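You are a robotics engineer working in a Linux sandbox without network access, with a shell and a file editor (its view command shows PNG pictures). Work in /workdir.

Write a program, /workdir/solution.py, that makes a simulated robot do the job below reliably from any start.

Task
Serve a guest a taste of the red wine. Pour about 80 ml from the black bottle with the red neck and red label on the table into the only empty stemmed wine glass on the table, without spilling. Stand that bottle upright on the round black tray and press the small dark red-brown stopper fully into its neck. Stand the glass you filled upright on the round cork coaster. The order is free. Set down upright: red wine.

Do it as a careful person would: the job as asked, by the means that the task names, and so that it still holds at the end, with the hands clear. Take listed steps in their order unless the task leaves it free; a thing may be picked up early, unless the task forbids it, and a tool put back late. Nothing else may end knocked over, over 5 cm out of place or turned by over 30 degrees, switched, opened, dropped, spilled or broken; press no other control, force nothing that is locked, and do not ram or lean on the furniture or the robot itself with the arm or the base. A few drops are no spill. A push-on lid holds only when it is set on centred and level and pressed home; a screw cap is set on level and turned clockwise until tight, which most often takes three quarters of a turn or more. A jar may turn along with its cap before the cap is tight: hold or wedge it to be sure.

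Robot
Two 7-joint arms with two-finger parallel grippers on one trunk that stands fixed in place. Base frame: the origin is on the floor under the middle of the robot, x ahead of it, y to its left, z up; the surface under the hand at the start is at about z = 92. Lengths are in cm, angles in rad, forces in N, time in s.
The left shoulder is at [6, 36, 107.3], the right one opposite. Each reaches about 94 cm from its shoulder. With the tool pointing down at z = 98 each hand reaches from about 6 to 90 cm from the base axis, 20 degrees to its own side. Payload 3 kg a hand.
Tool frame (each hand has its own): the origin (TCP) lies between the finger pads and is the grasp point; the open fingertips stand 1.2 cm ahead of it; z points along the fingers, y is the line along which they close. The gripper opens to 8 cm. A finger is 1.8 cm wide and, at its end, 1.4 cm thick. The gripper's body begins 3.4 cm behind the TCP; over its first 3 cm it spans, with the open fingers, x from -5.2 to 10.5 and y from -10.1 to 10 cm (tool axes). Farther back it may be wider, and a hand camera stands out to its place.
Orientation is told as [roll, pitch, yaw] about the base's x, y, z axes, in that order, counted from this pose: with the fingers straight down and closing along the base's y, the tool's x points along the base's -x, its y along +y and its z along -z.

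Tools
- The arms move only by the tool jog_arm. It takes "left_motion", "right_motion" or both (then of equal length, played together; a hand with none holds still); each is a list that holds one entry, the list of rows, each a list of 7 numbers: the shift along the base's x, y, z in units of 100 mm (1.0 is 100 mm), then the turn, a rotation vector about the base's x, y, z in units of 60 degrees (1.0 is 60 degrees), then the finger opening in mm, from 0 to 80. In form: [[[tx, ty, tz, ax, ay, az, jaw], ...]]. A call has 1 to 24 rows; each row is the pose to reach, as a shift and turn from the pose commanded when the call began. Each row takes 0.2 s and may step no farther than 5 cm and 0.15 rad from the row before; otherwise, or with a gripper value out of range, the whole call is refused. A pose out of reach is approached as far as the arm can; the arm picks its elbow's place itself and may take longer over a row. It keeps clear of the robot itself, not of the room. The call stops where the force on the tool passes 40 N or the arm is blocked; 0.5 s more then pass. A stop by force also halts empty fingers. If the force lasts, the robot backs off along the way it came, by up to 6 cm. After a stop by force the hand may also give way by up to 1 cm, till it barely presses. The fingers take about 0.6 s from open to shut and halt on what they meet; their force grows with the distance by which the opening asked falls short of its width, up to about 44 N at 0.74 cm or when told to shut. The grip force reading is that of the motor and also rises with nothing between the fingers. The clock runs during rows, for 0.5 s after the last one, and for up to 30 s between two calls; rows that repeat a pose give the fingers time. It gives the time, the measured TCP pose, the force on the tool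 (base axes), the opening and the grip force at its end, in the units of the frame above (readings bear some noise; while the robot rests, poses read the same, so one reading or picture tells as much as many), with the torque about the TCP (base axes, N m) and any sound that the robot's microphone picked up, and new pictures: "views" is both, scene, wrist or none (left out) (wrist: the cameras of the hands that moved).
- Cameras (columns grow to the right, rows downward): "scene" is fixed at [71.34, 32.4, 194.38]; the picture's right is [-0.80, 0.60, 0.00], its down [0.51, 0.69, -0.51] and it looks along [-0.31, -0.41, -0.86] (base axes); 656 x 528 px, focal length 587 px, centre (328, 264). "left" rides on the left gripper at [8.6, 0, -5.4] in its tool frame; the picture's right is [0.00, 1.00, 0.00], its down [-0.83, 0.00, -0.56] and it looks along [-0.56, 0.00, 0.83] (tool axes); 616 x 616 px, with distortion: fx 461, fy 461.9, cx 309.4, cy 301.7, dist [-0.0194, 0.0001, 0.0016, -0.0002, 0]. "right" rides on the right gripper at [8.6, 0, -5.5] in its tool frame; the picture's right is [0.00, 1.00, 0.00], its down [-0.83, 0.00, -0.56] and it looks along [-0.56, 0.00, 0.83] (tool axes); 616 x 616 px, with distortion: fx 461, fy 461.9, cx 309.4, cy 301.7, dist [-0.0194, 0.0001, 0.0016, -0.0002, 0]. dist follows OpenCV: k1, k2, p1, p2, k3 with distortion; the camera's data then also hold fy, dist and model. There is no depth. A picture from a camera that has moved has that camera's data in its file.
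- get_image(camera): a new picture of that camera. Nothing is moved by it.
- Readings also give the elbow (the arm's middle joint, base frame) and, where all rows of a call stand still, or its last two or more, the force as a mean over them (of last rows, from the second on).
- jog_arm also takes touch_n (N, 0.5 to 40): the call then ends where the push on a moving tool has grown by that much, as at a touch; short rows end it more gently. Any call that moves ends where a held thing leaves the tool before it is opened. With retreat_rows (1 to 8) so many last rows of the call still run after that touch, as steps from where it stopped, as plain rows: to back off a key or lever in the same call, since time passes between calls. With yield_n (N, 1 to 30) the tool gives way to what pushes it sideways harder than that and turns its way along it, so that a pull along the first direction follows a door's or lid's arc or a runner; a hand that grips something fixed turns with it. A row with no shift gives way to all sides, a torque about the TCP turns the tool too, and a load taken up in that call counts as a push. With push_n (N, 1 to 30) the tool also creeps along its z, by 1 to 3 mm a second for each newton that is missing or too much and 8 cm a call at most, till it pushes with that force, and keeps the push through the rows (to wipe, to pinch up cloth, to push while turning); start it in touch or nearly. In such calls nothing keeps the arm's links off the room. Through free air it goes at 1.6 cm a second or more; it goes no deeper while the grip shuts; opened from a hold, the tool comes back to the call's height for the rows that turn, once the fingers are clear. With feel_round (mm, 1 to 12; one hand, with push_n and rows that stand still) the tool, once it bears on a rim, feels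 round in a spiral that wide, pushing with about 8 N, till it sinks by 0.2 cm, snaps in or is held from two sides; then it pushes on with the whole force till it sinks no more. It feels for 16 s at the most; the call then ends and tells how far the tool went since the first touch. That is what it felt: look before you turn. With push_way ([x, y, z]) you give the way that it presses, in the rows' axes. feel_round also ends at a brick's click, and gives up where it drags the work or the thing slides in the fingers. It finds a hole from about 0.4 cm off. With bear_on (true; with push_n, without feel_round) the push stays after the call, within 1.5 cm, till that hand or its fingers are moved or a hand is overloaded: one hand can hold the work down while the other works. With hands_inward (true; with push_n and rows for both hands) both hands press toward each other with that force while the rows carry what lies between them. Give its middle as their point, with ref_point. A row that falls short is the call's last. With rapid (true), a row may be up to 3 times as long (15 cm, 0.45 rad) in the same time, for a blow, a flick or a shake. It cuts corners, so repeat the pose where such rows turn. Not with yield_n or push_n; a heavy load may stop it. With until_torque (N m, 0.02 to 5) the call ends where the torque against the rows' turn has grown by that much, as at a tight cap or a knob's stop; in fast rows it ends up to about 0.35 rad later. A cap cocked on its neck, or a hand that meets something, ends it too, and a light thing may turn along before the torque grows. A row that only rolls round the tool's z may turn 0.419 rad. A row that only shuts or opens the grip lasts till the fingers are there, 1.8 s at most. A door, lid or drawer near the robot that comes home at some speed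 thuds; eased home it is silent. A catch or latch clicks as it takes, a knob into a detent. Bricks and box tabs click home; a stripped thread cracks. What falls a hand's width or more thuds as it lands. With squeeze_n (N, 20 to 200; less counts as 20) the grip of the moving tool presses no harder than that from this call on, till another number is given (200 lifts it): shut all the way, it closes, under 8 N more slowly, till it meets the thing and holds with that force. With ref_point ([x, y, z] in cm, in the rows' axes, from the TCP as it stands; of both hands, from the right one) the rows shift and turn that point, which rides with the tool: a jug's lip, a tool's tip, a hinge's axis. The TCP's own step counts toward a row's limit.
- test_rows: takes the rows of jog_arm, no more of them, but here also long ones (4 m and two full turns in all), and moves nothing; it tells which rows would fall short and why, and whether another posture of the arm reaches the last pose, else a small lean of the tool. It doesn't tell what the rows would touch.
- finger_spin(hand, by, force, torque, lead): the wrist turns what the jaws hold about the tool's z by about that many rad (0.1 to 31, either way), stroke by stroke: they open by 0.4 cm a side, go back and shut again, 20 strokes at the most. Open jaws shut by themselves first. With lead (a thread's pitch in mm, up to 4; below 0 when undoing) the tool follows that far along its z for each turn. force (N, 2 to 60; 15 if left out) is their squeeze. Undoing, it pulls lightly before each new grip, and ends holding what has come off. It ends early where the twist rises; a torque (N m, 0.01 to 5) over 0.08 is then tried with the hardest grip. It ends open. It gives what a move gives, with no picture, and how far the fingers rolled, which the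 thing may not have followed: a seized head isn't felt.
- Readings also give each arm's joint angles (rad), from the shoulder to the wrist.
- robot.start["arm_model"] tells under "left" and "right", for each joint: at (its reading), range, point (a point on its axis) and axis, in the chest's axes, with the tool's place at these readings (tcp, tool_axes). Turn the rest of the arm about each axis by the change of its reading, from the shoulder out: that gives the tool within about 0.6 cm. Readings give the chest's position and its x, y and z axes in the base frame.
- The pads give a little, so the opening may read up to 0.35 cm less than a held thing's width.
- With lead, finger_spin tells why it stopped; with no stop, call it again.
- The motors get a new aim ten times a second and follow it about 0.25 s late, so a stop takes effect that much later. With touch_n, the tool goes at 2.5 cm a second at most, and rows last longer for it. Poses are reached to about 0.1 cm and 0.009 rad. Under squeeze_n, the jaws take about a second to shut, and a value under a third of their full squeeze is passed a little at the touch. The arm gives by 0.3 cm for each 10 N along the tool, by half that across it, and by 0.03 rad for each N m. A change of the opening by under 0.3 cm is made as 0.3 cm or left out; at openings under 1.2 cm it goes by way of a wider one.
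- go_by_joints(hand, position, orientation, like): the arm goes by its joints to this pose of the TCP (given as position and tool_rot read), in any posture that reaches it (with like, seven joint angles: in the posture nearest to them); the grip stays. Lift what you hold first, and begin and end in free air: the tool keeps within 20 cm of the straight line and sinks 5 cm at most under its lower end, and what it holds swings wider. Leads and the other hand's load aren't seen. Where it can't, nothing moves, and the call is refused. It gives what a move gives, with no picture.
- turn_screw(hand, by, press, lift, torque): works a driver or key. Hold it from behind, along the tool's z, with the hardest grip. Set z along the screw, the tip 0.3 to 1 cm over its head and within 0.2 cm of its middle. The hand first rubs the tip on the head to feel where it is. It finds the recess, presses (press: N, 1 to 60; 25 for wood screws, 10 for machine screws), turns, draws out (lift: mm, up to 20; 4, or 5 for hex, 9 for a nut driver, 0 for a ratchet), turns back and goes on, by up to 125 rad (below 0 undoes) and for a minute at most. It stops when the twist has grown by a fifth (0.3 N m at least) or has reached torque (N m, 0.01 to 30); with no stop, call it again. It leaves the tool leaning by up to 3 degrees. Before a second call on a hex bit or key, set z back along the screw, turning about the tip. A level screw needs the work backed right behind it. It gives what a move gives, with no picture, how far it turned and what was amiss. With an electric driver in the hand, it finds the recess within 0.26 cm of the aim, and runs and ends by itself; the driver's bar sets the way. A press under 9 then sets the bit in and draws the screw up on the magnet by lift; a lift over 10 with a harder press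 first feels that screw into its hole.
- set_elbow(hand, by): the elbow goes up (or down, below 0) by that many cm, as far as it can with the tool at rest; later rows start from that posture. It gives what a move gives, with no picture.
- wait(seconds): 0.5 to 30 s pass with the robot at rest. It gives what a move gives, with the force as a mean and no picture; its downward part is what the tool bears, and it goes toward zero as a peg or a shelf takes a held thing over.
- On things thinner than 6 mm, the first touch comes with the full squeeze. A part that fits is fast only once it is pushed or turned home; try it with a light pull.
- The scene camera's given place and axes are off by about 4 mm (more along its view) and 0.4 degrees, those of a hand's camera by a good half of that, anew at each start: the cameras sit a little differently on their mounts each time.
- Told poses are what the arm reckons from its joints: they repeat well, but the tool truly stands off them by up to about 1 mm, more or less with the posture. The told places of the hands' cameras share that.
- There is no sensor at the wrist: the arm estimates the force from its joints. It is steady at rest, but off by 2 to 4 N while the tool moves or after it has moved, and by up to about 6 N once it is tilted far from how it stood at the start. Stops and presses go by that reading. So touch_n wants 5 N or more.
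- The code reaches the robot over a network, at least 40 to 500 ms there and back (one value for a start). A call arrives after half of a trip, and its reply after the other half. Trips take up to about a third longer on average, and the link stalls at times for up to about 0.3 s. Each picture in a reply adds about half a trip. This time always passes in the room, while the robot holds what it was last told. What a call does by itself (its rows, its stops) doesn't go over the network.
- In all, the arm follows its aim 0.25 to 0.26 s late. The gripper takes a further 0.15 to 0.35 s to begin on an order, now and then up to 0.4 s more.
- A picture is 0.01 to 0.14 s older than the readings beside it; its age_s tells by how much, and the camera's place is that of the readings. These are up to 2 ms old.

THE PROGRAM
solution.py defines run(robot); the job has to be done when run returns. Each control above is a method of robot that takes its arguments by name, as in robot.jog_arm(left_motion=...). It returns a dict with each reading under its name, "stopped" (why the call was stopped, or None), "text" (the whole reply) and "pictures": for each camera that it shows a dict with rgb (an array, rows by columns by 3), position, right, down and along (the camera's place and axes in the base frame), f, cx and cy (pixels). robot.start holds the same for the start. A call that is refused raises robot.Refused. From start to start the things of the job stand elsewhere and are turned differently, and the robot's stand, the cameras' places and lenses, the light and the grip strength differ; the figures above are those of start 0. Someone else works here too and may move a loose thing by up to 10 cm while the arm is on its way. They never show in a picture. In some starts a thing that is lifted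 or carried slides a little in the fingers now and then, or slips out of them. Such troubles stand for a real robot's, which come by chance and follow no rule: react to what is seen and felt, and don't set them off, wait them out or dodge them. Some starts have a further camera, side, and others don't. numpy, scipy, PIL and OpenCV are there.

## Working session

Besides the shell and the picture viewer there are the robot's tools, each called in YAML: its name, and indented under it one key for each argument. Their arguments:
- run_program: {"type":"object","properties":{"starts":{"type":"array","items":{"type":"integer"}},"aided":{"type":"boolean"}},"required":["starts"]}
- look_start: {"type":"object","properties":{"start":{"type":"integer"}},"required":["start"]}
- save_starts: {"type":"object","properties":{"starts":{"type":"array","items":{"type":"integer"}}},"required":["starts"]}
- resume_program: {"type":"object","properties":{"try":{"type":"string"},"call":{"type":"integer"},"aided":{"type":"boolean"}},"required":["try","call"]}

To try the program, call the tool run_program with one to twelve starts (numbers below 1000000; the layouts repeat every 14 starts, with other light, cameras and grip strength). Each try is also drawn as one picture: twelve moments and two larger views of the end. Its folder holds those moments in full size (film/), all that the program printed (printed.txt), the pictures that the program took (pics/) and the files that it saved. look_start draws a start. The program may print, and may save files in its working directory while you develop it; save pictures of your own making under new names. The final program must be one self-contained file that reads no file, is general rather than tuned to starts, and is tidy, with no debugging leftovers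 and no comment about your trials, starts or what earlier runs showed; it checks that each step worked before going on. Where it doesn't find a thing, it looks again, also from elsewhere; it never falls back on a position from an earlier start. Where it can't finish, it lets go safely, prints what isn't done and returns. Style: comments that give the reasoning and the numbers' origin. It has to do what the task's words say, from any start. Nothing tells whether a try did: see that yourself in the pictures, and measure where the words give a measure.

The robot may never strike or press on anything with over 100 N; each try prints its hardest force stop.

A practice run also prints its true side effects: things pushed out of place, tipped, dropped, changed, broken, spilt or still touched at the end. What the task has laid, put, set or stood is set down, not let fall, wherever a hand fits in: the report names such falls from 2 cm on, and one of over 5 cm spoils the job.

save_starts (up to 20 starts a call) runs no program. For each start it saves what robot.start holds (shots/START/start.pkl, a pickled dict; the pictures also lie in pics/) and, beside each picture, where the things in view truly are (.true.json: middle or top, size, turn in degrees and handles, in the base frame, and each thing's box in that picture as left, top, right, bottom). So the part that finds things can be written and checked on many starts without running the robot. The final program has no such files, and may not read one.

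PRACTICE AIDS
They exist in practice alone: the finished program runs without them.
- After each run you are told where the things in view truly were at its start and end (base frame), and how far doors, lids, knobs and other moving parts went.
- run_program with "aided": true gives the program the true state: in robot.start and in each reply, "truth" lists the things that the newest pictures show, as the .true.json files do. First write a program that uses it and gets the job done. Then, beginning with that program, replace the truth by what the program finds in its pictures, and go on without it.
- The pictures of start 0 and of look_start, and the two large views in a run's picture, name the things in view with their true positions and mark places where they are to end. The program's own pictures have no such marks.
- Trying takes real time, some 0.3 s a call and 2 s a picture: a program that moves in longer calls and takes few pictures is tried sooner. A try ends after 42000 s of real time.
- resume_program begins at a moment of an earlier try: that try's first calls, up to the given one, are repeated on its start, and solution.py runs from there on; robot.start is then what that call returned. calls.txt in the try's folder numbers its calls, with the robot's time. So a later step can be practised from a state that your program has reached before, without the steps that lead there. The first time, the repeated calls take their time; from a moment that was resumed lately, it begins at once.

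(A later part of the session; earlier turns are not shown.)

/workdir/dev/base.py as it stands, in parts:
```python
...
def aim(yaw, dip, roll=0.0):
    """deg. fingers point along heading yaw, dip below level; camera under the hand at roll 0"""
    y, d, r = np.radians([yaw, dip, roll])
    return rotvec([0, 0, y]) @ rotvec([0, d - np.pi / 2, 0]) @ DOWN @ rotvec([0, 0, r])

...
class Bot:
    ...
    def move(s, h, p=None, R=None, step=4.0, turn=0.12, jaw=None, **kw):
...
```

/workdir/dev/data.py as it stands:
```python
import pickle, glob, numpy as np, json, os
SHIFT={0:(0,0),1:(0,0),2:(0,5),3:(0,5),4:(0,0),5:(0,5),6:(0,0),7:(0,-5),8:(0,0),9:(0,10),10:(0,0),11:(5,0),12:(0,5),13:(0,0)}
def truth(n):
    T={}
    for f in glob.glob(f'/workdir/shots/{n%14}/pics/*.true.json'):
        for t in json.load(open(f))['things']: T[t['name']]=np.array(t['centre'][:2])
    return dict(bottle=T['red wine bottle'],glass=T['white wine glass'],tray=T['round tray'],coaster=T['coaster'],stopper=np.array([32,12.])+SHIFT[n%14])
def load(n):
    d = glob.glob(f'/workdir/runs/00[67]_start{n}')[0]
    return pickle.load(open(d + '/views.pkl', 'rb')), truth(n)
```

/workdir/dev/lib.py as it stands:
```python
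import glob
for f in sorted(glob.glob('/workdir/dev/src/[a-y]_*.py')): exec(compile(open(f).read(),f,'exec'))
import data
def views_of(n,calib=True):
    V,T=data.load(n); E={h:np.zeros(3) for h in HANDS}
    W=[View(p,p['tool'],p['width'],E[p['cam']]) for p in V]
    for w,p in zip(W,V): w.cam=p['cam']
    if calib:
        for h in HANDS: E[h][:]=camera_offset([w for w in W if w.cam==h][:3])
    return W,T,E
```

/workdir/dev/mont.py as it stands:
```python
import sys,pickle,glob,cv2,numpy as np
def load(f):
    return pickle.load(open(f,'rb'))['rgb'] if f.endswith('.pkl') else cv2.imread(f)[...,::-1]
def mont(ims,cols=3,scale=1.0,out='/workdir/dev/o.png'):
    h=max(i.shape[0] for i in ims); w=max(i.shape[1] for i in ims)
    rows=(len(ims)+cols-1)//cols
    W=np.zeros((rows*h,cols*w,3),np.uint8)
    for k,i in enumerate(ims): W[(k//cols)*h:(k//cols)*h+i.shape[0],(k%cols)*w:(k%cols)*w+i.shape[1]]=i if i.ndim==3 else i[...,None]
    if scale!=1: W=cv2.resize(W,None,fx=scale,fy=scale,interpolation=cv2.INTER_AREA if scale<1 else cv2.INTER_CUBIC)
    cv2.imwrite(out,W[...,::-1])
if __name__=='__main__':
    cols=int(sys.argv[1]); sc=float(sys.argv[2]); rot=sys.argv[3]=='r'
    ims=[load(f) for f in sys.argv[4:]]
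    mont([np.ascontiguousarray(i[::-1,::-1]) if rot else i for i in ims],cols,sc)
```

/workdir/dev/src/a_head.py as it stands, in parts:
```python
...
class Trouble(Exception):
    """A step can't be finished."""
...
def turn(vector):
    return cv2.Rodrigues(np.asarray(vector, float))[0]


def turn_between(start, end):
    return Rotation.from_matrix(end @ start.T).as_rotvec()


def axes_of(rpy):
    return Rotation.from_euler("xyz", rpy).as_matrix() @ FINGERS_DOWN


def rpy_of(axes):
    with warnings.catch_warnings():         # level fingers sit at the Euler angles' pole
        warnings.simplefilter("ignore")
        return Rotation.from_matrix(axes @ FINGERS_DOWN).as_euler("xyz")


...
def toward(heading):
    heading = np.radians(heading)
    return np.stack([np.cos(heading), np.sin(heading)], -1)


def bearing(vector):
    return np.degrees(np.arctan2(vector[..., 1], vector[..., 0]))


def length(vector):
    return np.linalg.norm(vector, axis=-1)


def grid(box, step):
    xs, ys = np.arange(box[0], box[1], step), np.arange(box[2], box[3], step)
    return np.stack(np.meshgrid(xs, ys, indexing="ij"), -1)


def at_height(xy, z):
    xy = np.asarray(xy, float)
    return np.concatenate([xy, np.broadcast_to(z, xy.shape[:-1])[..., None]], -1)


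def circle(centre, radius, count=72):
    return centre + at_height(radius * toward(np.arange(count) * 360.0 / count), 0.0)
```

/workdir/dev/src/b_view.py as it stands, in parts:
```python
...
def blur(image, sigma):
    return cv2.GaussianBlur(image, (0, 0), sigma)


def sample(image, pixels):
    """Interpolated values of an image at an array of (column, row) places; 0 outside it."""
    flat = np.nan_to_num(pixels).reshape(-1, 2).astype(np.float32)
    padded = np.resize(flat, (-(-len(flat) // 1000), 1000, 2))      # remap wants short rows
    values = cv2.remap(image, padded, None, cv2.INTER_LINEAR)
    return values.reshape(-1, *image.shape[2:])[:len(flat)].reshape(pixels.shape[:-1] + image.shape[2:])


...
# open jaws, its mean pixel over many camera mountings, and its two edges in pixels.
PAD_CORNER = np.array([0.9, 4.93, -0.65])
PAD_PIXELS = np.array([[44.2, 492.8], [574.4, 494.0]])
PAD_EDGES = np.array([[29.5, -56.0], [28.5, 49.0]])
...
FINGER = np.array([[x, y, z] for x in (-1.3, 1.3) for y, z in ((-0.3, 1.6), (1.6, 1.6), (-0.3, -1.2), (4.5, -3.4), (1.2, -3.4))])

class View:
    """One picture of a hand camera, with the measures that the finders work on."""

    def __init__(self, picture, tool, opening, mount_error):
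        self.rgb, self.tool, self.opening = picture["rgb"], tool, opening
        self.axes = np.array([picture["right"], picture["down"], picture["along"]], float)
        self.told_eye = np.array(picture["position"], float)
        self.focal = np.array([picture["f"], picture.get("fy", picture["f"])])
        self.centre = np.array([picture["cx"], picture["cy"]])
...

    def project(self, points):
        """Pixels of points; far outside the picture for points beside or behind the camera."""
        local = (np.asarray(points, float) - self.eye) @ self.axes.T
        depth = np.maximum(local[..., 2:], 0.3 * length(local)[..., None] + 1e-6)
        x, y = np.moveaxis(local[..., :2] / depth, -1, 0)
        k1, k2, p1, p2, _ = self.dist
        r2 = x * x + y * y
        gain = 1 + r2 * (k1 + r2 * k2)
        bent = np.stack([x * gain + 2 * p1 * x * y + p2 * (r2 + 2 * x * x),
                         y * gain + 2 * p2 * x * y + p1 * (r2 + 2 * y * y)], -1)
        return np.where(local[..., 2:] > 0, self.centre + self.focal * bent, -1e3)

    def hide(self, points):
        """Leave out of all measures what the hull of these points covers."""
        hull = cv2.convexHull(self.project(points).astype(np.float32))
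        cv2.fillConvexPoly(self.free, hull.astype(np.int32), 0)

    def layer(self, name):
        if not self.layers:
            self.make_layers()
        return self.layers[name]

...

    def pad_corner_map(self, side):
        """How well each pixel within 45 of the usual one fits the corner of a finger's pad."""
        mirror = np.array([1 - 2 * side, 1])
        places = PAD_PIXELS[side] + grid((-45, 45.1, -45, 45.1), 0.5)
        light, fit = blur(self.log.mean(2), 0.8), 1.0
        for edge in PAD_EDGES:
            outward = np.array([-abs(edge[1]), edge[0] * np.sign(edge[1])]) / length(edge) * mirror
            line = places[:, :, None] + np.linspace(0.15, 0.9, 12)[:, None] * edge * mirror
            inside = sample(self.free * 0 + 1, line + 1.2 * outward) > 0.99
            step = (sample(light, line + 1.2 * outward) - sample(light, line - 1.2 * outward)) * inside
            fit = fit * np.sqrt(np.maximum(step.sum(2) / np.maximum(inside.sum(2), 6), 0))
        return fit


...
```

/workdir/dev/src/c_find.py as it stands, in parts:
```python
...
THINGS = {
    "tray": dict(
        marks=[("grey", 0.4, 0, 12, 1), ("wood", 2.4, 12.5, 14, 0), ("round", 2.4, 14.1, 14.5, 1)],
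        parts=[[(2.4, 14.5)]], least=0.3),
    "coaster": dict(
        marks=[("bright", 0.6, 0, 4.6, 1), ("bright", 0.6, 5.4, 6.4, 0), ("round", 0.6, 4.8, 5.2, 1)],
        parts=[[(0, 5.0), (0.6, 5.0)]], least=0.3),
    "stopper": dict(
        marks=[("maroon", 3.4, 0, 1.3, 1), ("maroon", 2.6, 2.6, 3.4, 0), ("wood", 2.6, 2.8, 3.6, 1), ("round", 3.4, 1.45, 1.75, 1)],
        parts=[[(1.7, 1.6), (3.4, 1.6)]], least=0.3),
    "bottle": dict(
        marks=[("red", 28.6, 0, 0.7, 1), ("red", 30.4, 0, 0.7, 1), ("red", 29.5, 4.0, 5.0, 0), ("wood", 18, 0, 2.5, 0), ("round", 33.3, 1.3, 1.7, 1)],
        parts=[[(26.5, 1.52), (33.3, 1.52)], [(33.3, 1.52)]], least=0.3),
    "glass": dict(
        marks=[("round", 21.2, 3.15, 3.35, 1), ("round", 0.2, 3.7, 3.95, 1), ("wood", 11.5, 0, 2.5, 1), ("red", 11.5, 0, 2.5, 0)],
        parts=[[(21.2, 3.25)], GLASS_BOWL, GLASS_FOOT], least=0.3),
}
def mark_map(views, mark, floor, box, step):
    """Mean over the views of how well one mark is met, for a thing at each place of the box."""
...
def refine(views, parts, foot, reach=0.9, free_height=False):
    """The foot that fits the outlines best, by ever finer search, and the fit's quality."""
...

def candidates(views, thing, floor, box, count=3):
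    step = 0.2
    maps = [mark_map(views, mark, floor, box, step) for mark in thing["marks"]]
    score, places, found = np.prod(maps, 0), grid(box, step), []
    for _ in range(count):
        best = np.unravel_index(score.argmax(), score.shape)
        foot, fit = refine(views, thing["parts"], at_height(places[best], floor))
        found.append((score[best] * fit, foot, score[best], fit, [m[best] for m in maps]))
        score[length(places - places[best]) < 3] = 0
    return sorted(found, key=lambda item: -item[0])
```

```bash
cd /workdir/dev; cat > src/e_arm.py <<'E'

# ---------------------------------------------------------------- arms

# A pose is (x, y, z, heading, dip, roll) of the TCP, as in aim().

class Chain:
    """One arm's kinematics, to learn beforehand which poses it reaches and in what posture."""

    def __init__(self, start, hand):
        model = start["arm_model"][hand]
        chest, origin = np.array(start["chest axes"]).T, np.array(start["chest position"])
        self.rest, self.limits = np.array(model["at"]), np.array(model["range"]).T
        self.points = np.array(model["point"]) @ chest.T + origin
        self.axes = np.array(model["axis"]) @ chest.T
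        self.tcp = chest @ np.array(model["tcp"]) + origin
        self.tool = chest @ np.array(model["tool_axes"]).T
        self.shoulder = self.points[0]

    def outward(self, xy):
        """The heading from the shoulder to a place."""
        return bearing(np.asarray(xy) - self.shoulder[:2])

    def forward(self, joints):
        rotation, shift, points, axes = np.eye(3), np.zeros(3), [], []
        for point, axis, angle in zip(self.points, self.axes, joints - self.rest):
            points.append(rotation @ point + shift)
            axes.append(rotation @ axis)
            step = turn(axes[-1] * angle)
            rotation, shift = step @ rotation, step @ (shift - points[-1]) + points[-1]
        return rotation @ self.tcp + shift, rotation @ self.tool, np.array(points), np.array(axes)

    def solve(self, pose, seed):
        """Joint angles near the seed for a pose, 0.15 rad or more from every stop; else None."""
        joints, wanted = np.array(seed, float), aim(*pose[3:])
        low, high = self.limits[0] + 0.15, self.limits[1] - 0.15
        low[3] = 0.6                        # the elbow straightens at 0.47 rad
        for _ in range(60):
            tcp, tool, points, axes = self.forward(joints)
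            error = np.append((pose[:3] - tcp) / 30, turn_between(tool, wanted))
            if np.abs(error).max() < 3e-3:
                return joints
            jacobian = np.vstack([np.cross(axes, tcp - points).T / 30, axes.T])
            step = jacobian.T @ np.linalg.solve(jacobian @ jacobian.T + 2e-3 * np.eye(6), error)
            joints = np.clip(joints + step * min(1, 0.3 / np.abs(step).max()), low, high)
        return None

    def posture(self, poses):
        """Joint angles for the first pose from which the arm can go on through the others; else None."""
        out = np.radians(self.outward(poses[0][:2]))
        found = []
        # The wrist bent down (camera up or down), or folded to either side for level fingers.
        for wrist in ((0, 1.4, -2.9), (0, 1.4, 0), (-2.1, 1.3, -0.6), (2.1, 1.3, 0.6)):
            chain = [[out, 0.0, 0.0, 1.8, *wrist]]
            for pose in poses:
                chain.append(self.solve(pose, chain[-1]))
                if chain[-1] is None:
                    break
            else:
                # A twisted upper arm (third joint) lowers the elbow toward the table.
                strain = np.abs(np.array(chain[1:])[:, [2, 4]]).max(0) @ [1.0, 0.3]
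                found.append((strain, chain[1]))
        return min(found, key=lambda item: item[0])[1] if found else None

E
cat > t10.py <<'E'
from lib import *
import pickle,time
np.set_printoptions(precision=2,suppress=True,linewidth=200)
s=pickle.load(open('../shots/0/start.pkl','rb')); C={h:Chain(s,h) for h in HANDS}
def P(c,xy,z,off,dip,roll): return np.array([*xy,z,c.outward(xy)+off,dip,roll])
offs=(-60,-45,-30,-15,0,15,30,45,60)
for n in range(14):
    T=data.truth(n); c=C['left']; t0=time.time()
    g=T['tray']+[1,7.8]
    def row(c,a,b,z,dip,offs,hov): return ''.join('.' if c.posture([P(c,a,hov,o,dip,180),P(c,a,z,o,dip,180),P(c,b,z,o,dip,180)]) is None else 'X' for o in offs)
    print(n,T['glass'],'glass',[row(c,T['glass'],g,112.5,d,offs,130) for d in (60,45,35)],'coaster',[row(c,g,T['coaster'],112.5,d,offs,130) for d in (60,45)],
      'neck',[row(C['right'],T['bottle'],T['tray']+[-1,-6],121.5,d,offs,134) for d in (15,25)],round(time.time()-t0,1))
E
python3 t10.py
```

```text
0 [73.3  3.6] glass ['....XXXX.', '..XXXXXXX', 'X.XXXXXXX'] coaster ['XX..XXXXX', 'XX..XXXXX'] neck ['XXXX.XXXX', 'XXXXX.XXX'] 1.8
1 [75.7 21.6] glass ['....XXXXX', 'X...XXXXX', 'XX..XXXXX'] coaster ['....XXXXX', 'XX.XXXXXX'] neck ['XXXX.XXXX', 'XXXXXXXXX'] 1.7
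2 [75.1 23.5] glass ['..X.XXXXX', 'X...XXXXX', 'XX..XXXXX'] coaster ['XXXXXXXXX', 'XXXXXXXXX'] neck ['XXXX.XXXX', 'XXXXX.XXX'] 1.6
3 [75.5  8.1] glass ['...XXXXX.', 'X.X.XXXXX', 'XXXXXXXXX'] coaster ['X...XXXXX', 'XX.XXXXXX'] neck ['XXXX.XXXX', 'XXXXXX.XX'] 1.8
4 [ 66.1 -11.9] glass ['...XXXX..', '..XXXXXXX', 'X.XXXXXXX'] coaster ['X...XXXXX', 'XX..XXXXX'] neck ['XXXX.XXXX', 'XXXXX.XXX'] 1.9
5 [76.3 19.1] glass ['...XXXXXX', 'X...XXXXX', 'XX..XXXXX'] coaster ['XXXXXXXXX', 'XX.....XX'] neck ['XXXX.XXXX', '.XXXXXXX.'] 1.8
6 [74.1 15.4] glass ['..XXXXXXX', 'X...XXXXX', 'XX..XXXXX'] coaster ['XXX.XXXXX', 'XXXXXXXXX'] neck ['XXXX.XXXX', 'XXXXXXXXX'] 1.7
7 [ 63.9 -18.6] glass ['....XX...', '....XXXX.', '..XXXXXXX'] coaster ['X...XXXXX', 'XX..XXXXX'] neck ['XXXX.XXXX', '.XXXXXXX.'] 1.9
8 [74.   0.4] glass ['....XXX..', '..XXXXXXX', 'X.XXXXXXX'] coaster ['X...XXXXX', 'XX..XXXXX'] neck ['XXXXXXXXX', 'XXXXX.XXX'] 1.9
9 [77.7 14.5] glass ['...XXXXX.', 'X.X.XXXXX', 'XXXXXXXXX'] coaster ['XXXXXXXXX', 'XX....XXX'] neck ['.XXX.XXX.', '.XXXXX...'] 1.9
10 [74.5 10.6] glass ['...XXXXXX', 'X.X.XXXXX', 'XX..XXXXX'] coaster ['XXX.XXXXX', 'XXXXXXXXX'] neck ['XXXX.XXXX', 'XXXXXX.XX'] 1.7
11 [81.2  1.8] glass ['.........', '...XXXX..', '...XXXXX.'] coaster ['....XXXXX', 'XX.XXXXXX'] neck ['XXXX.XXXX', 'XXXXX.XXX'] 1.9
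12 [74.4 17.9] glass ['..X.XXXXX', 'X...XXXXX', 'XX..XXXXX'] coaster ['XXXXXXXXX', 'XXXXXXXXX'] neck ['XXXXXXXXX', 'XXXXXXXXX'] 1.6
13 [ 70.7 -13.5] glass ['.........', '...XXXX..', '..XXXXXX.'] coaster ['....XXXXX', 'XX.XXXXXX'] neck ['XXXX.XXXX', 'XXXXXX.XX'] 1.9
```

```bash
cd /workdir/dev; cat > t11.py <<'E'
from lib import *
from mont import mont
ims=[]
for n in (14,19,21,23,25,26):
    W,T,E=views_of(n,False)
    W=W[:2]+W[4:9]
    xy=grid(AREA,1.0); zs=92+np.arange(3,36)
    P=at_height(np.broadcast_to(xy[:,:,None],xy.shape[:2]+(len(zs),2)),zs)
    seen=np.zeros(P.shape[:3]); clear=np.zeros(P.shape[:3],bool)
    for w in W:
        px=w.project(P); f=sample(w.free,px)>0.99
        seen+=f; clear|=f&(sample(blur(w.layer('wood'),3),px)>0.9)
    occ=(seen>=2)&~clear
    occ[length(xy-T['tray'])<16]=False
    for lo,hi in ((1,8),(10,18),(22,30)):
        im=np.zeros(xy.shape[:2]+(3,),np.uint8); im[...,0]=im[...,1]=im[...,2]=occ[...,lo:hi].mean(2)*255
        im=cv2.resize(im,None,fx=4,fy=4,interpolation=cv2.INTER_NEAREST)
        for k,r,c in (('tray',14.5,(0,255,0)),('glass',4.3,(0,255,255)),('bottle',3.75,(255,0,0)),('coaster',5,(255,255,0)),('stopper',1.6,(255,0,255))):
            cv2.circle(im,(int((T[k][1]-AREA[2]+.5)*4),int((T[k][0]-AREA[0]+.5)*4)),int(r*4),c,1)
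        ims.append(np.ascontiguousarray(im[::-1,::-1]))
mont(ims,3,0.8)
E
python3 t11.py
```

```text
(no output)
```

View /workdir/dev/o.png

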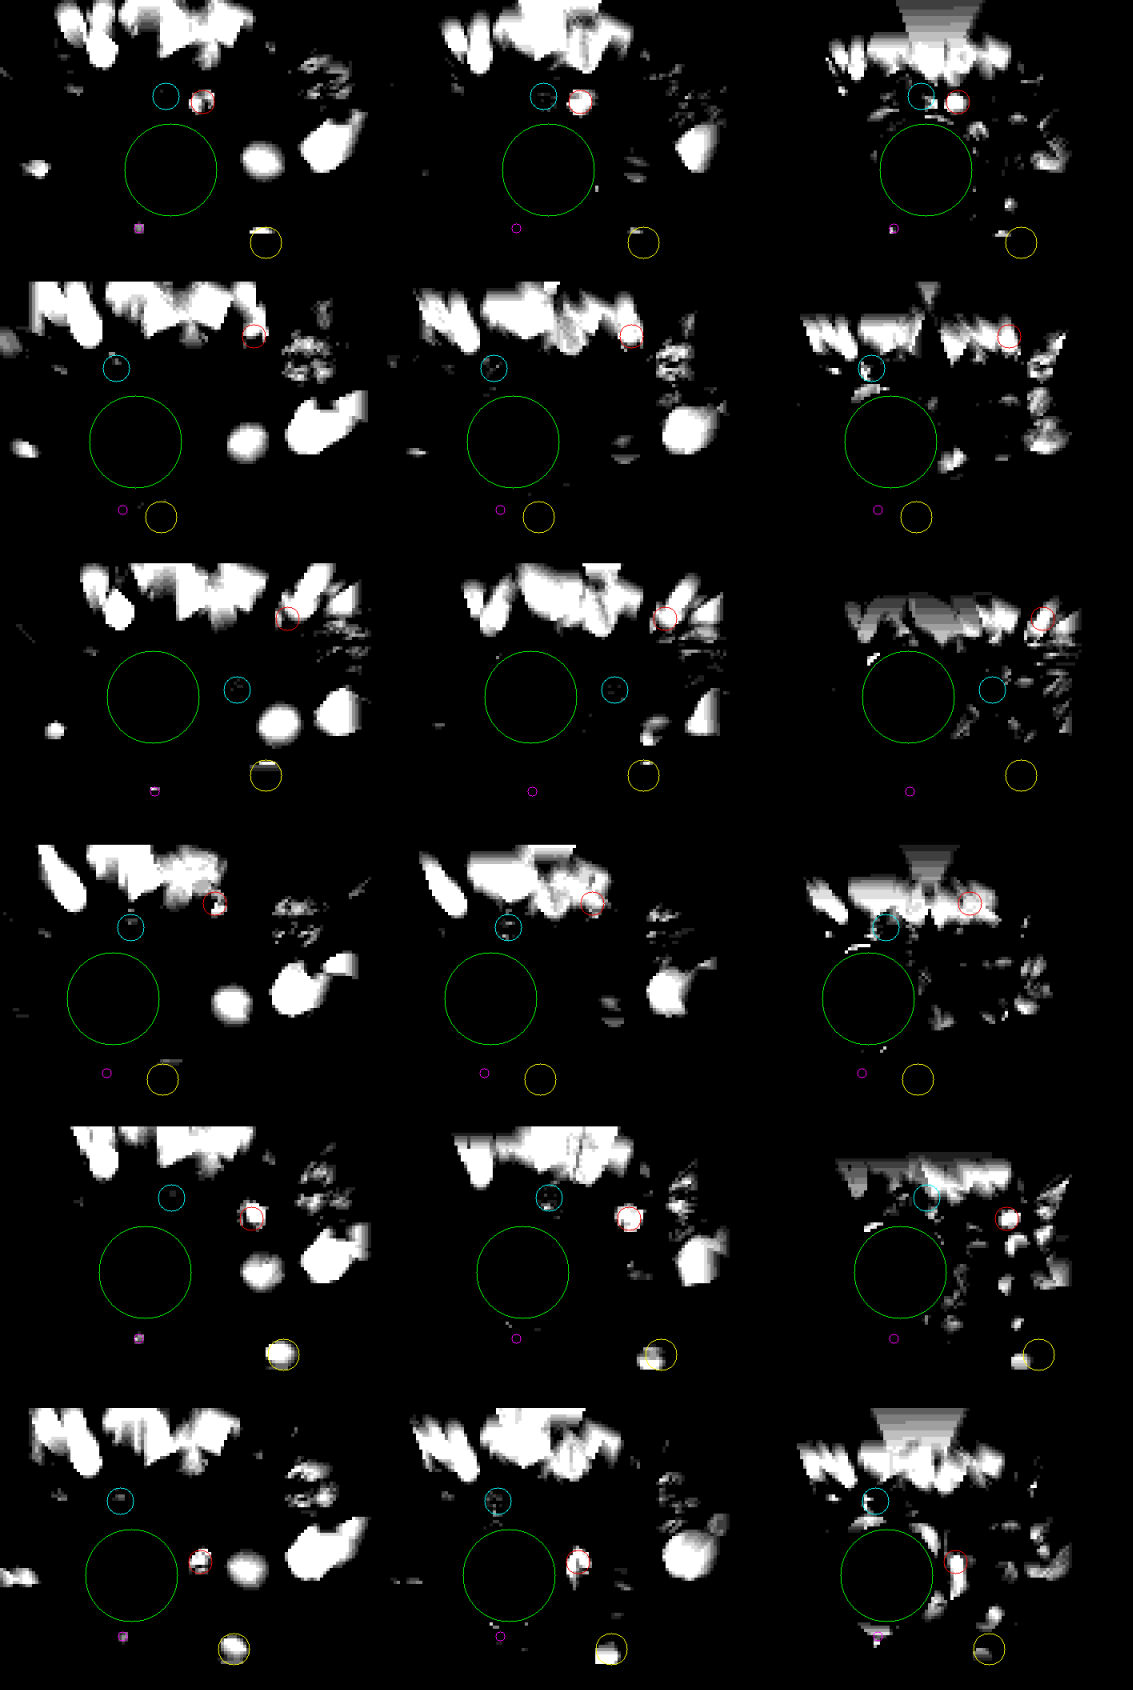

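```bash
cd /workdir/dev; python3 - <<'E'
import re
s=open('src/b_view.py').read()
s=s.replace("PAD_CORNER = np.array([0.9, 4.93, -0.65])\nPAD_PIXELS = np.array([[44.2, 492.8], [574.4, 494.0]])","PAD_CORNER = np.array([0.9, 4.91, -0.65])\nPAD_PIXELS = np.array([[40.8, 495.0], [576.7, 494.8]])")
a=s.index("class View:"); b=s.index("    def project(self")
s=s[:a]+'''class Mount:
    """Where a hand's camera sits, in the tool frame."""

    def __init__(self, picture, tool):
        self.axes = np.array([picture["right"], picture["down"], picture["along"]]) @ tool[1]
        self.place = (np.array(picture["position"]) - tool[0]) @ tool[1]

    def calibrate(self, views):
        """Correct the place from where the open fingers show in these views.

        The told place is off by some 2 mm, too much for the 3 mm of play round the glass.
        The fingers are so near that their shift in the picture is due to the place alone.
        """
        pixels = []
        for side in (0, 1):
            places = PAD_PIXELS[side] + grid((-45, 45.1, -45, 45.1), 0.5).reshape(-1, 2)
            pixels.append(places[sum(view.pad_corner_fit(places, side) for view in views).argmax()])
        rays = (np.array(pixels) - views[0].centre) / views[0].focal
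        rays /= 1 + views[0].dist[0] * (rays ** 2).sum(1, keepdims=True)
        depth = 2 * PAD_CORNER[1] / (rays[1, 0] - rays[0, 0])
        place = PAD_CORNER * [1, 0, 1] - depth * np.append(rays.mean(0), 1) @ self.axes
        if abs(pixels[0][1] - pixels[1][1]) < 10 and length(place - self.place) < 1.1:
            self.place = place


class View:
    """One picture of a hand camera, with the measures that the finders work on."""

    def __init__(self, picture, tool, opening, mount):
        self.rgb, self.tool, self.mount = picture["rgb"], tool, mount
        self.axes = mount.axes @ tool[1].T
        self.focal = np.array([picture["f"], picture.get("fy", picture["f"])])
        self.centre = np.array([picture["cx"], picture["cy"]])
        self.dist = picture.get("dist", np.zeros(5))
        # Logarithms make contrast and colour independent of exposure and colour cast.
        self.log = np.log(self.rgb.astype(np.float32) + 8)
        self.free = np.zeros(self.rgb.shape[:2], np.float32)
        self.free[3:-3, 3:-3] = 1
        for side in (-1, 1):
            finger = (FINGER + [0, opening / 2, 0]) * [1, side, 1]
            self.hide(tool[0] + finger @ tool[1].T)
        self.layers = {}

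    @property
    def eye(self):
        return self.tool[0] + self.tool[1] @ self.mount.place

'''+s[b:]
a=s.index("    def pad_corner_map")
s=s[:a]+'''    def pad_corner_fit(self, places, side):
        """How well each place shows both dark-to-light edges of a pad's corner."""
        mirror = np.array([1 - 2 * side, 1])
        light, fit = blur(self.log.mean(2), 0.8), 1.0
        for edge in PAD_EDGES:
            outward = np.array([-abs(edge[1]), edge[0] * np.sign(edge[1])]) / length(edge) * mirror
            line = places[:, None] + np.linspace(0.15, 0.9, 12)[:, None] * edge * mirror
            inside = sample(np.ones_like(light), line + 1.2 * outward) > 0.99
            step = (sample(light, line + 1.2 * outward) - sample(light, line - 1.2 * outward)) * inside
            fit = fit * np.sqrt(np.maximum(step.sum(1) / np.maximum(inside.sum(1), 6), 0))
        return fit

'''
open('src/b_view.py','w').write(s)
s=open('src/c_find.py').read()
a=s.index("def candidates")
s=s[:a]+'''def find(views, name, floor, box):
    """The foot of the named thing within the box, and its score, which has to reach the thing's least."""
    thing, step = THINGS[name], 0.2
    score = np.prod([mark_map(views, mark, floor, box, step) for mark in thing["marks"]], 0)
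    places, found = grid(box, step), []
    for _ in range(3):
        best = np.unravel_index(score.argmax(), score.shape)
        foot, fit = refine(views, thing["parts"], at_height(places[best], floor))
        found.append((foot, score[best] * fit))
        score[length(places - places[best]) < 3] = 0
    return max(found, key=lambda item: item[1])

'''
s=s.replace("[[(2.4, 14.5)]], least=0.3","[[(2.4, 14.5)]], least=0.2").replace("(0.6, 5.0)]], least=0.3","(0.6, 5.0)]], least=0.12").replace("(3.4, 1.6)]], least=0.3","(3.4, 1.6)]], least=0.04").replace("[(33.3, 1.52)]], least=0.3","[(33.3, 1.52)]], least=0.008").replace("GLASS_FOOT], least=0.3","GLASS_FOOT], least=0.009")
open('src/c_find.py','w').write(s)
E
cat > src/d_room.py <<'E'

# ---------------------------------------------------------------- keeping clear

# The hand as spheres (x, y, z, radius) in the tool frame: fingers, palm, camera, wrist.
HAND_BALLS = np.array([
    [0, 5, 0, 1.3], [0, -5, 0, 1.3], [0, 7.6, -5.8, 2.6], [0, -7.6, -5.8, 2.6], [0, 3.5, -6, 2.8],
    [0, -3.5, -6, 2.8], [-3.3, 0, -5.8, 2.2], [9.2, 0, -6.2, 2.2], [0, 0, -13, 5], [0, 0, -20, 5.5]])
# The loose things as upright cylinders (bottom, top, radius).
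BULK = {"glass": [(0, 9, 3.85), (9, GLASS_H, 4.3)], "stopper": [(0, STOPPER_H, 1.6)],
        "bottle": [(0, 23, BOTTLE_R), (23, BOTTLE_H + 1.7, 1.7)]}
WANTED_GAP = 4.0


class Room:
    """What stands on the table, and ways between it."""

    def __init__(self, views, at, floor, shoulders):
        """Carve the space over the table: a spot with bare wood behind it in some view is empty."""
        self.at, self.floor, self.shoulders = at, floor, shoulders
        self.cells = grid(AREA, 1.0)
        heights = np.arange(38.0)
        spots = at_height(np.repeat(self.cells[:, :, None], len(heights), 2), floor + heights)
        seen, empty = 0, False
        for view in views:
            pixels = view.project(spots)
            shown = sample(view.free, pixels) > 0.99
            seen, empty = seen + shown, empty | shown & (sample(blur(view.layer("wood"), 3), pixels) > 0.9)
        full = (seen >= 2) & ~empty
        # High spots often have no table behind them; believe those that something below bears.
        borne = ndimage.binary_dilation(full[:, :, 12:16].any(2))
        full[:, :, 16:] = np.logical_and.accumulate(full[:, :, 16:] & borne[:, :, None], 2)
        full[:, :, :3] = False
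        for name, radius in (("tray", 16), ("coaster", 8), ("stopper", 5), ("glass", 6.5), ("bottle", 6)):
            full[length(self.cells - at[name][:2]) < radius] = False
        self.distance = ndimage.distance_transform_edt(~full) if full.any() else np.full(full.shape, 99.0)

    def crowding(self, hand, name, poses, carried):
        """A cost for how near the hand at these poses, and the thing it carries, come to anything else."""
        level = HAND_BALLS[:, :3] @ aim(0, *poses[0, 4:]).T
        radii = HAND_BALLS[:, 3]
        if carried is not None:             # carried: how far its foot hangs under the TCP
            load = np.array([[0, 0, height - carried, radius] for bottom, top, radius in BULK[name]
                             for height in np.linspace(bottom + radius, max(top - radius, bottom + radius), 3)])
            level, radii = np.vstack([level, load[:, :3]]), np.append(radii, load[:, 3])
        ahead, left = toward(poses[:, 3:4]), toward(poses[:, 3:4] + 90)
        centres = poses[:, None, :3] + at_height(ahead * level[:, :1] + left * level[:, 1:2], level[:, 2])
        cells = np.moveaxis(centres - [AREA[0], AREA[2], self.floor], -1, 0)
        to_clutter = ndimage.map_coordinates(self.distance, cells, order=1, mode="nearest") - radii
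        # The job's own things, and the other arm's upright first link, are known for sure.
        solids = [(self.at[other], top, radius) for other in BULK if other != name for _, top, radius in BULK[other]]
        solids += [(place, 35, 8.0) for other, place in self.shoulders.items() if other != hand]
        to_known = np.min([np.maximum(length(centres[..., :2] - foot[:2]) - radius, centres[..., 2] - foot[2] - top)
                           for foot, top, radius in solids], 0) - radii
        lack = [np.maximum(WANTED_GAP - gaps.min(1), 0) for gaps in (to_clutter, to_known)]
        return 0.3 * lack[0] ** 2 + lack[1] ** 2 + 50 * np.maximum(lack[1] - WANTED_GAP + 1, 0)

    def route(self, hand, name, start, end, carried):
        """Poses along the shortest roomy way from start to end, at the end's height."""
        def poses_at(places):
            gone, left = length(places - start[:2]), length(places - end[:2])
            share = (gone / (gone + left + 1e-9))[:, None]
            return np.hstack([places, (start + share * (end - start))[:, 2:]])

        places = self.cells.reshape(-1, 2)
        cost = 1 + self.crowding(hand, name, poses_at(places), carried)
        index = np.arange(len(places)).reshape(self.cells.shape[:2])
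        inner = index[2:-2, 2:-2].ravel()
        steps = [(1, 0), (0, 1), (1, 1), (1, -1), (2, 1), (1, 2), (2, -1), (1, -2)]
        here = np.tile(inner, len(steps))
        there = np.concatenate([inner + dx * index.shape[1] + dy for dx, dy in steps])
        weights = length(places[here] - places[there]) * (cost[here] + cost[there])
        graph = sparse.csr_matrix((weights, (here, there)), shape=(len(places),) * 2)
        first, last = (inner[length(places[inner] - pose[:2]).argmin()] for pose in (start, end))
        previous = dijkstra(graph, directed=False, indices=last, return_predecessors=True)[1]
        nodes = [first]
        while nodes[-1] != last:
            nodes.append(previous[nodes[-1]])
        way = np.vstack([start[:2], places[nodes[1:-1]], end[:2]])
        way[1:-1] = ndimage.gaussian_filter1d(way, 1.5, axis=0, mode="nearest")[1:-1]
        poses = poses_at(way)
        poses[0], poses[-1] = start, end
        return poses

E
cat >> src/e_arm.py <<'E'

class Slipped(Trouble):
    """A held thing left the fingers."""


class Arms:
    """The robot's controls in terms of poses."""

    def __init__(self, robot):
        self.robot, self.readings = robot, robot.start
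        self.chains = {hand: Chain(robot.start, hand) for hand in HANDS}
        self.mounts = {hand: Mount(robot.start["pictures"][hand], self.tool(hand)) for hand in HANDS}
        self.pose = {hand: np.append(self.tool(hand)[0], [0, 90, 0]) for hand in HANDS}
        self.jaw = {hand: 80 for hand in HANDS}
        self.held = {hand: None for hand in HANDS}      # the opening, while it holds something

    def call(self, control, **arguments):
        try:
            self.readings = getattr(self.robot, control)(**arguments)
        except self.robot.Refused as refusal:
            raise Trouble(f"{control} was refused: {refusal}") from None
        return self.readings["stopped"]

    def tool(self, hand):
        return np.array(self.readings[hand + "_position"]), axes_of(self.readings[hand + "_tool_rot"])

    def opening(self, hand):
        return self.readings[hand + "_grip_width"]

    def view(self, hand, picture):
        return View(picture, self.tool(hand), self.opening(hand), self.mounts[hand])

    def look(self, hand, settle=True):
        if settle:
            self.call("wait", seconds=0.5)
        return self.view(hand, self.robot.get_image(camera=hand)["pictures"][hand])

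    def rows(self, hand, poses, origin):
        """Poses as jog_arm's rows: shifts in units of 10 cm, turns in units of 60 degrees."""
        return [[[*map(float, (pose[:3] - origin[0]) / 10),
                  *map(float, turn_between(origin[1], aim(*pose[3:])) / np.radians(60)), self.jaw[hand]]
                 for pose in poses]]

    def check_hold(self, hand):
        if self.held[hand] is not None and self.opening(hand) < self.held[hand] - 1.0:
            self.held[hand] = None
            raise Slipped(f"the {hand} hand lost its hold")

    def follow(self, hand, way, pace=3.0, spin=6.0, **options):
        """Move through poses, easing in and out, by at most pace cm and spin degrees a row.

        Returns whether a touch that was asked for ended the move.
        """
        way = np.vstack([np.append(self.tool(hand)[0], self.pose[hand][3:]), way])
        steps = np.diff(way, axis=0)
        effort = np.maximum(length(steps[:, :3]) / pace, np.abs(steps[:, 3:]).sum(1) / spin)
        effort = np.append(0, np.cumsum(effort + 1e-6))
        while effort[-1] > 0:
            # A call has 24 rows, and easing makes the middle ones 1.5 times as long as the mean.
            reach = min(effort[-1], 16)
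            share = np.linspace(0, 1, int(np.ceil(1.5 * reach)) + 1)[1:]
            marks = reach * share ** 2 * (3 - 2 * share)
            poses = np.stack([np.interp(marks, effort, values) for values in way.T], -1)
            stopped = self.call("jog_arm", **{hand + "_motion": self.rows(hand, poses, self.tool(hand))}, **options)
            place, axes = self.tool(hand)
            misses = [length(pose[:3] - place) + 20 * length(turn_between(axes, aim(*pose[3:]))) for pose in poses]
            self.pose[hand] = np.append(place, poses[np.argmin(misses)][3:]) if stopped or misses[-1] > 1.5 else poses[-1]
            if stopped and self.held[hand] is not None:
                self.call("wait", seconds=0.5)          # lets the jaws shut if they are empty
            self.check_hold(hand)
            if stopped and "touch_n" in options:
                return True
            if stopped or misses[-1] > 1.5:
                raise Trouble(f"the {hand} arm didn't get there: {stopped or 'it fell short'}")
            effort -= reach
        return False

    def shift(self, hand, by, **options):
        return self.follow(hand, [self.pose[hand] + np.append(by, [0, 0, 0])], **options)

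    def travel(self, hand, poses):
        """Go through free air to the first pose, in a posture that suits all of them."""
        posture = self.chains[hand].posture(poses)
        if posture is None:
            raise Trouble(f"the {hand} arm doesn't reach {np.round(poses[0][:3])}")
        stopped = self.call("go_by_joints", hand=hand, position=poses[0][:3].tolist(),
                            orientation=rpy_of(aim(*poses[0][3:])).tolist(), like=posture.tolist())
        self.pose[hand] = np.append(self.tool(hand)[0], poses[0][3:])
        self.check_hold(hand)
        if stopped:
            raise Trouble(f"the {hand} arm was stopped: {stopped}")

    def stand(self, hand, rows, **options):
        """Rows that keep the pose: time for the fingers, or for a push."""
        return self.call("jog_arm", **{hand + "_motion": [[[0, 0, 0, 0, 0, 0, self.jaw[hand]]] * rows]}, **options)

    def grip(self, hand, squeeze, width):
        """Shut the jaws on something of that width; they open again if it isn't there."""
        self.jaw[hand] = 0
        self.stand(hand, 3, squeeze_n=squeeze)
        if abs(self.opening(hand) - width) > 0.5:
            found = self.opening(hand)
            self.release(hand)
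            raise Trouble(f"the {hand} jaws shut to {found} cm, not to {width} cm")
        self.held[hand] = self.opening(hand)

    def release(self, hand):
        self.jaw[hand], self.held[hand] = 80, None
        for _ in range(3):
            self.stand(hand, 2)
            if self.opening(hand) > 7.85:
                break

E
```

```text
(no output)
```

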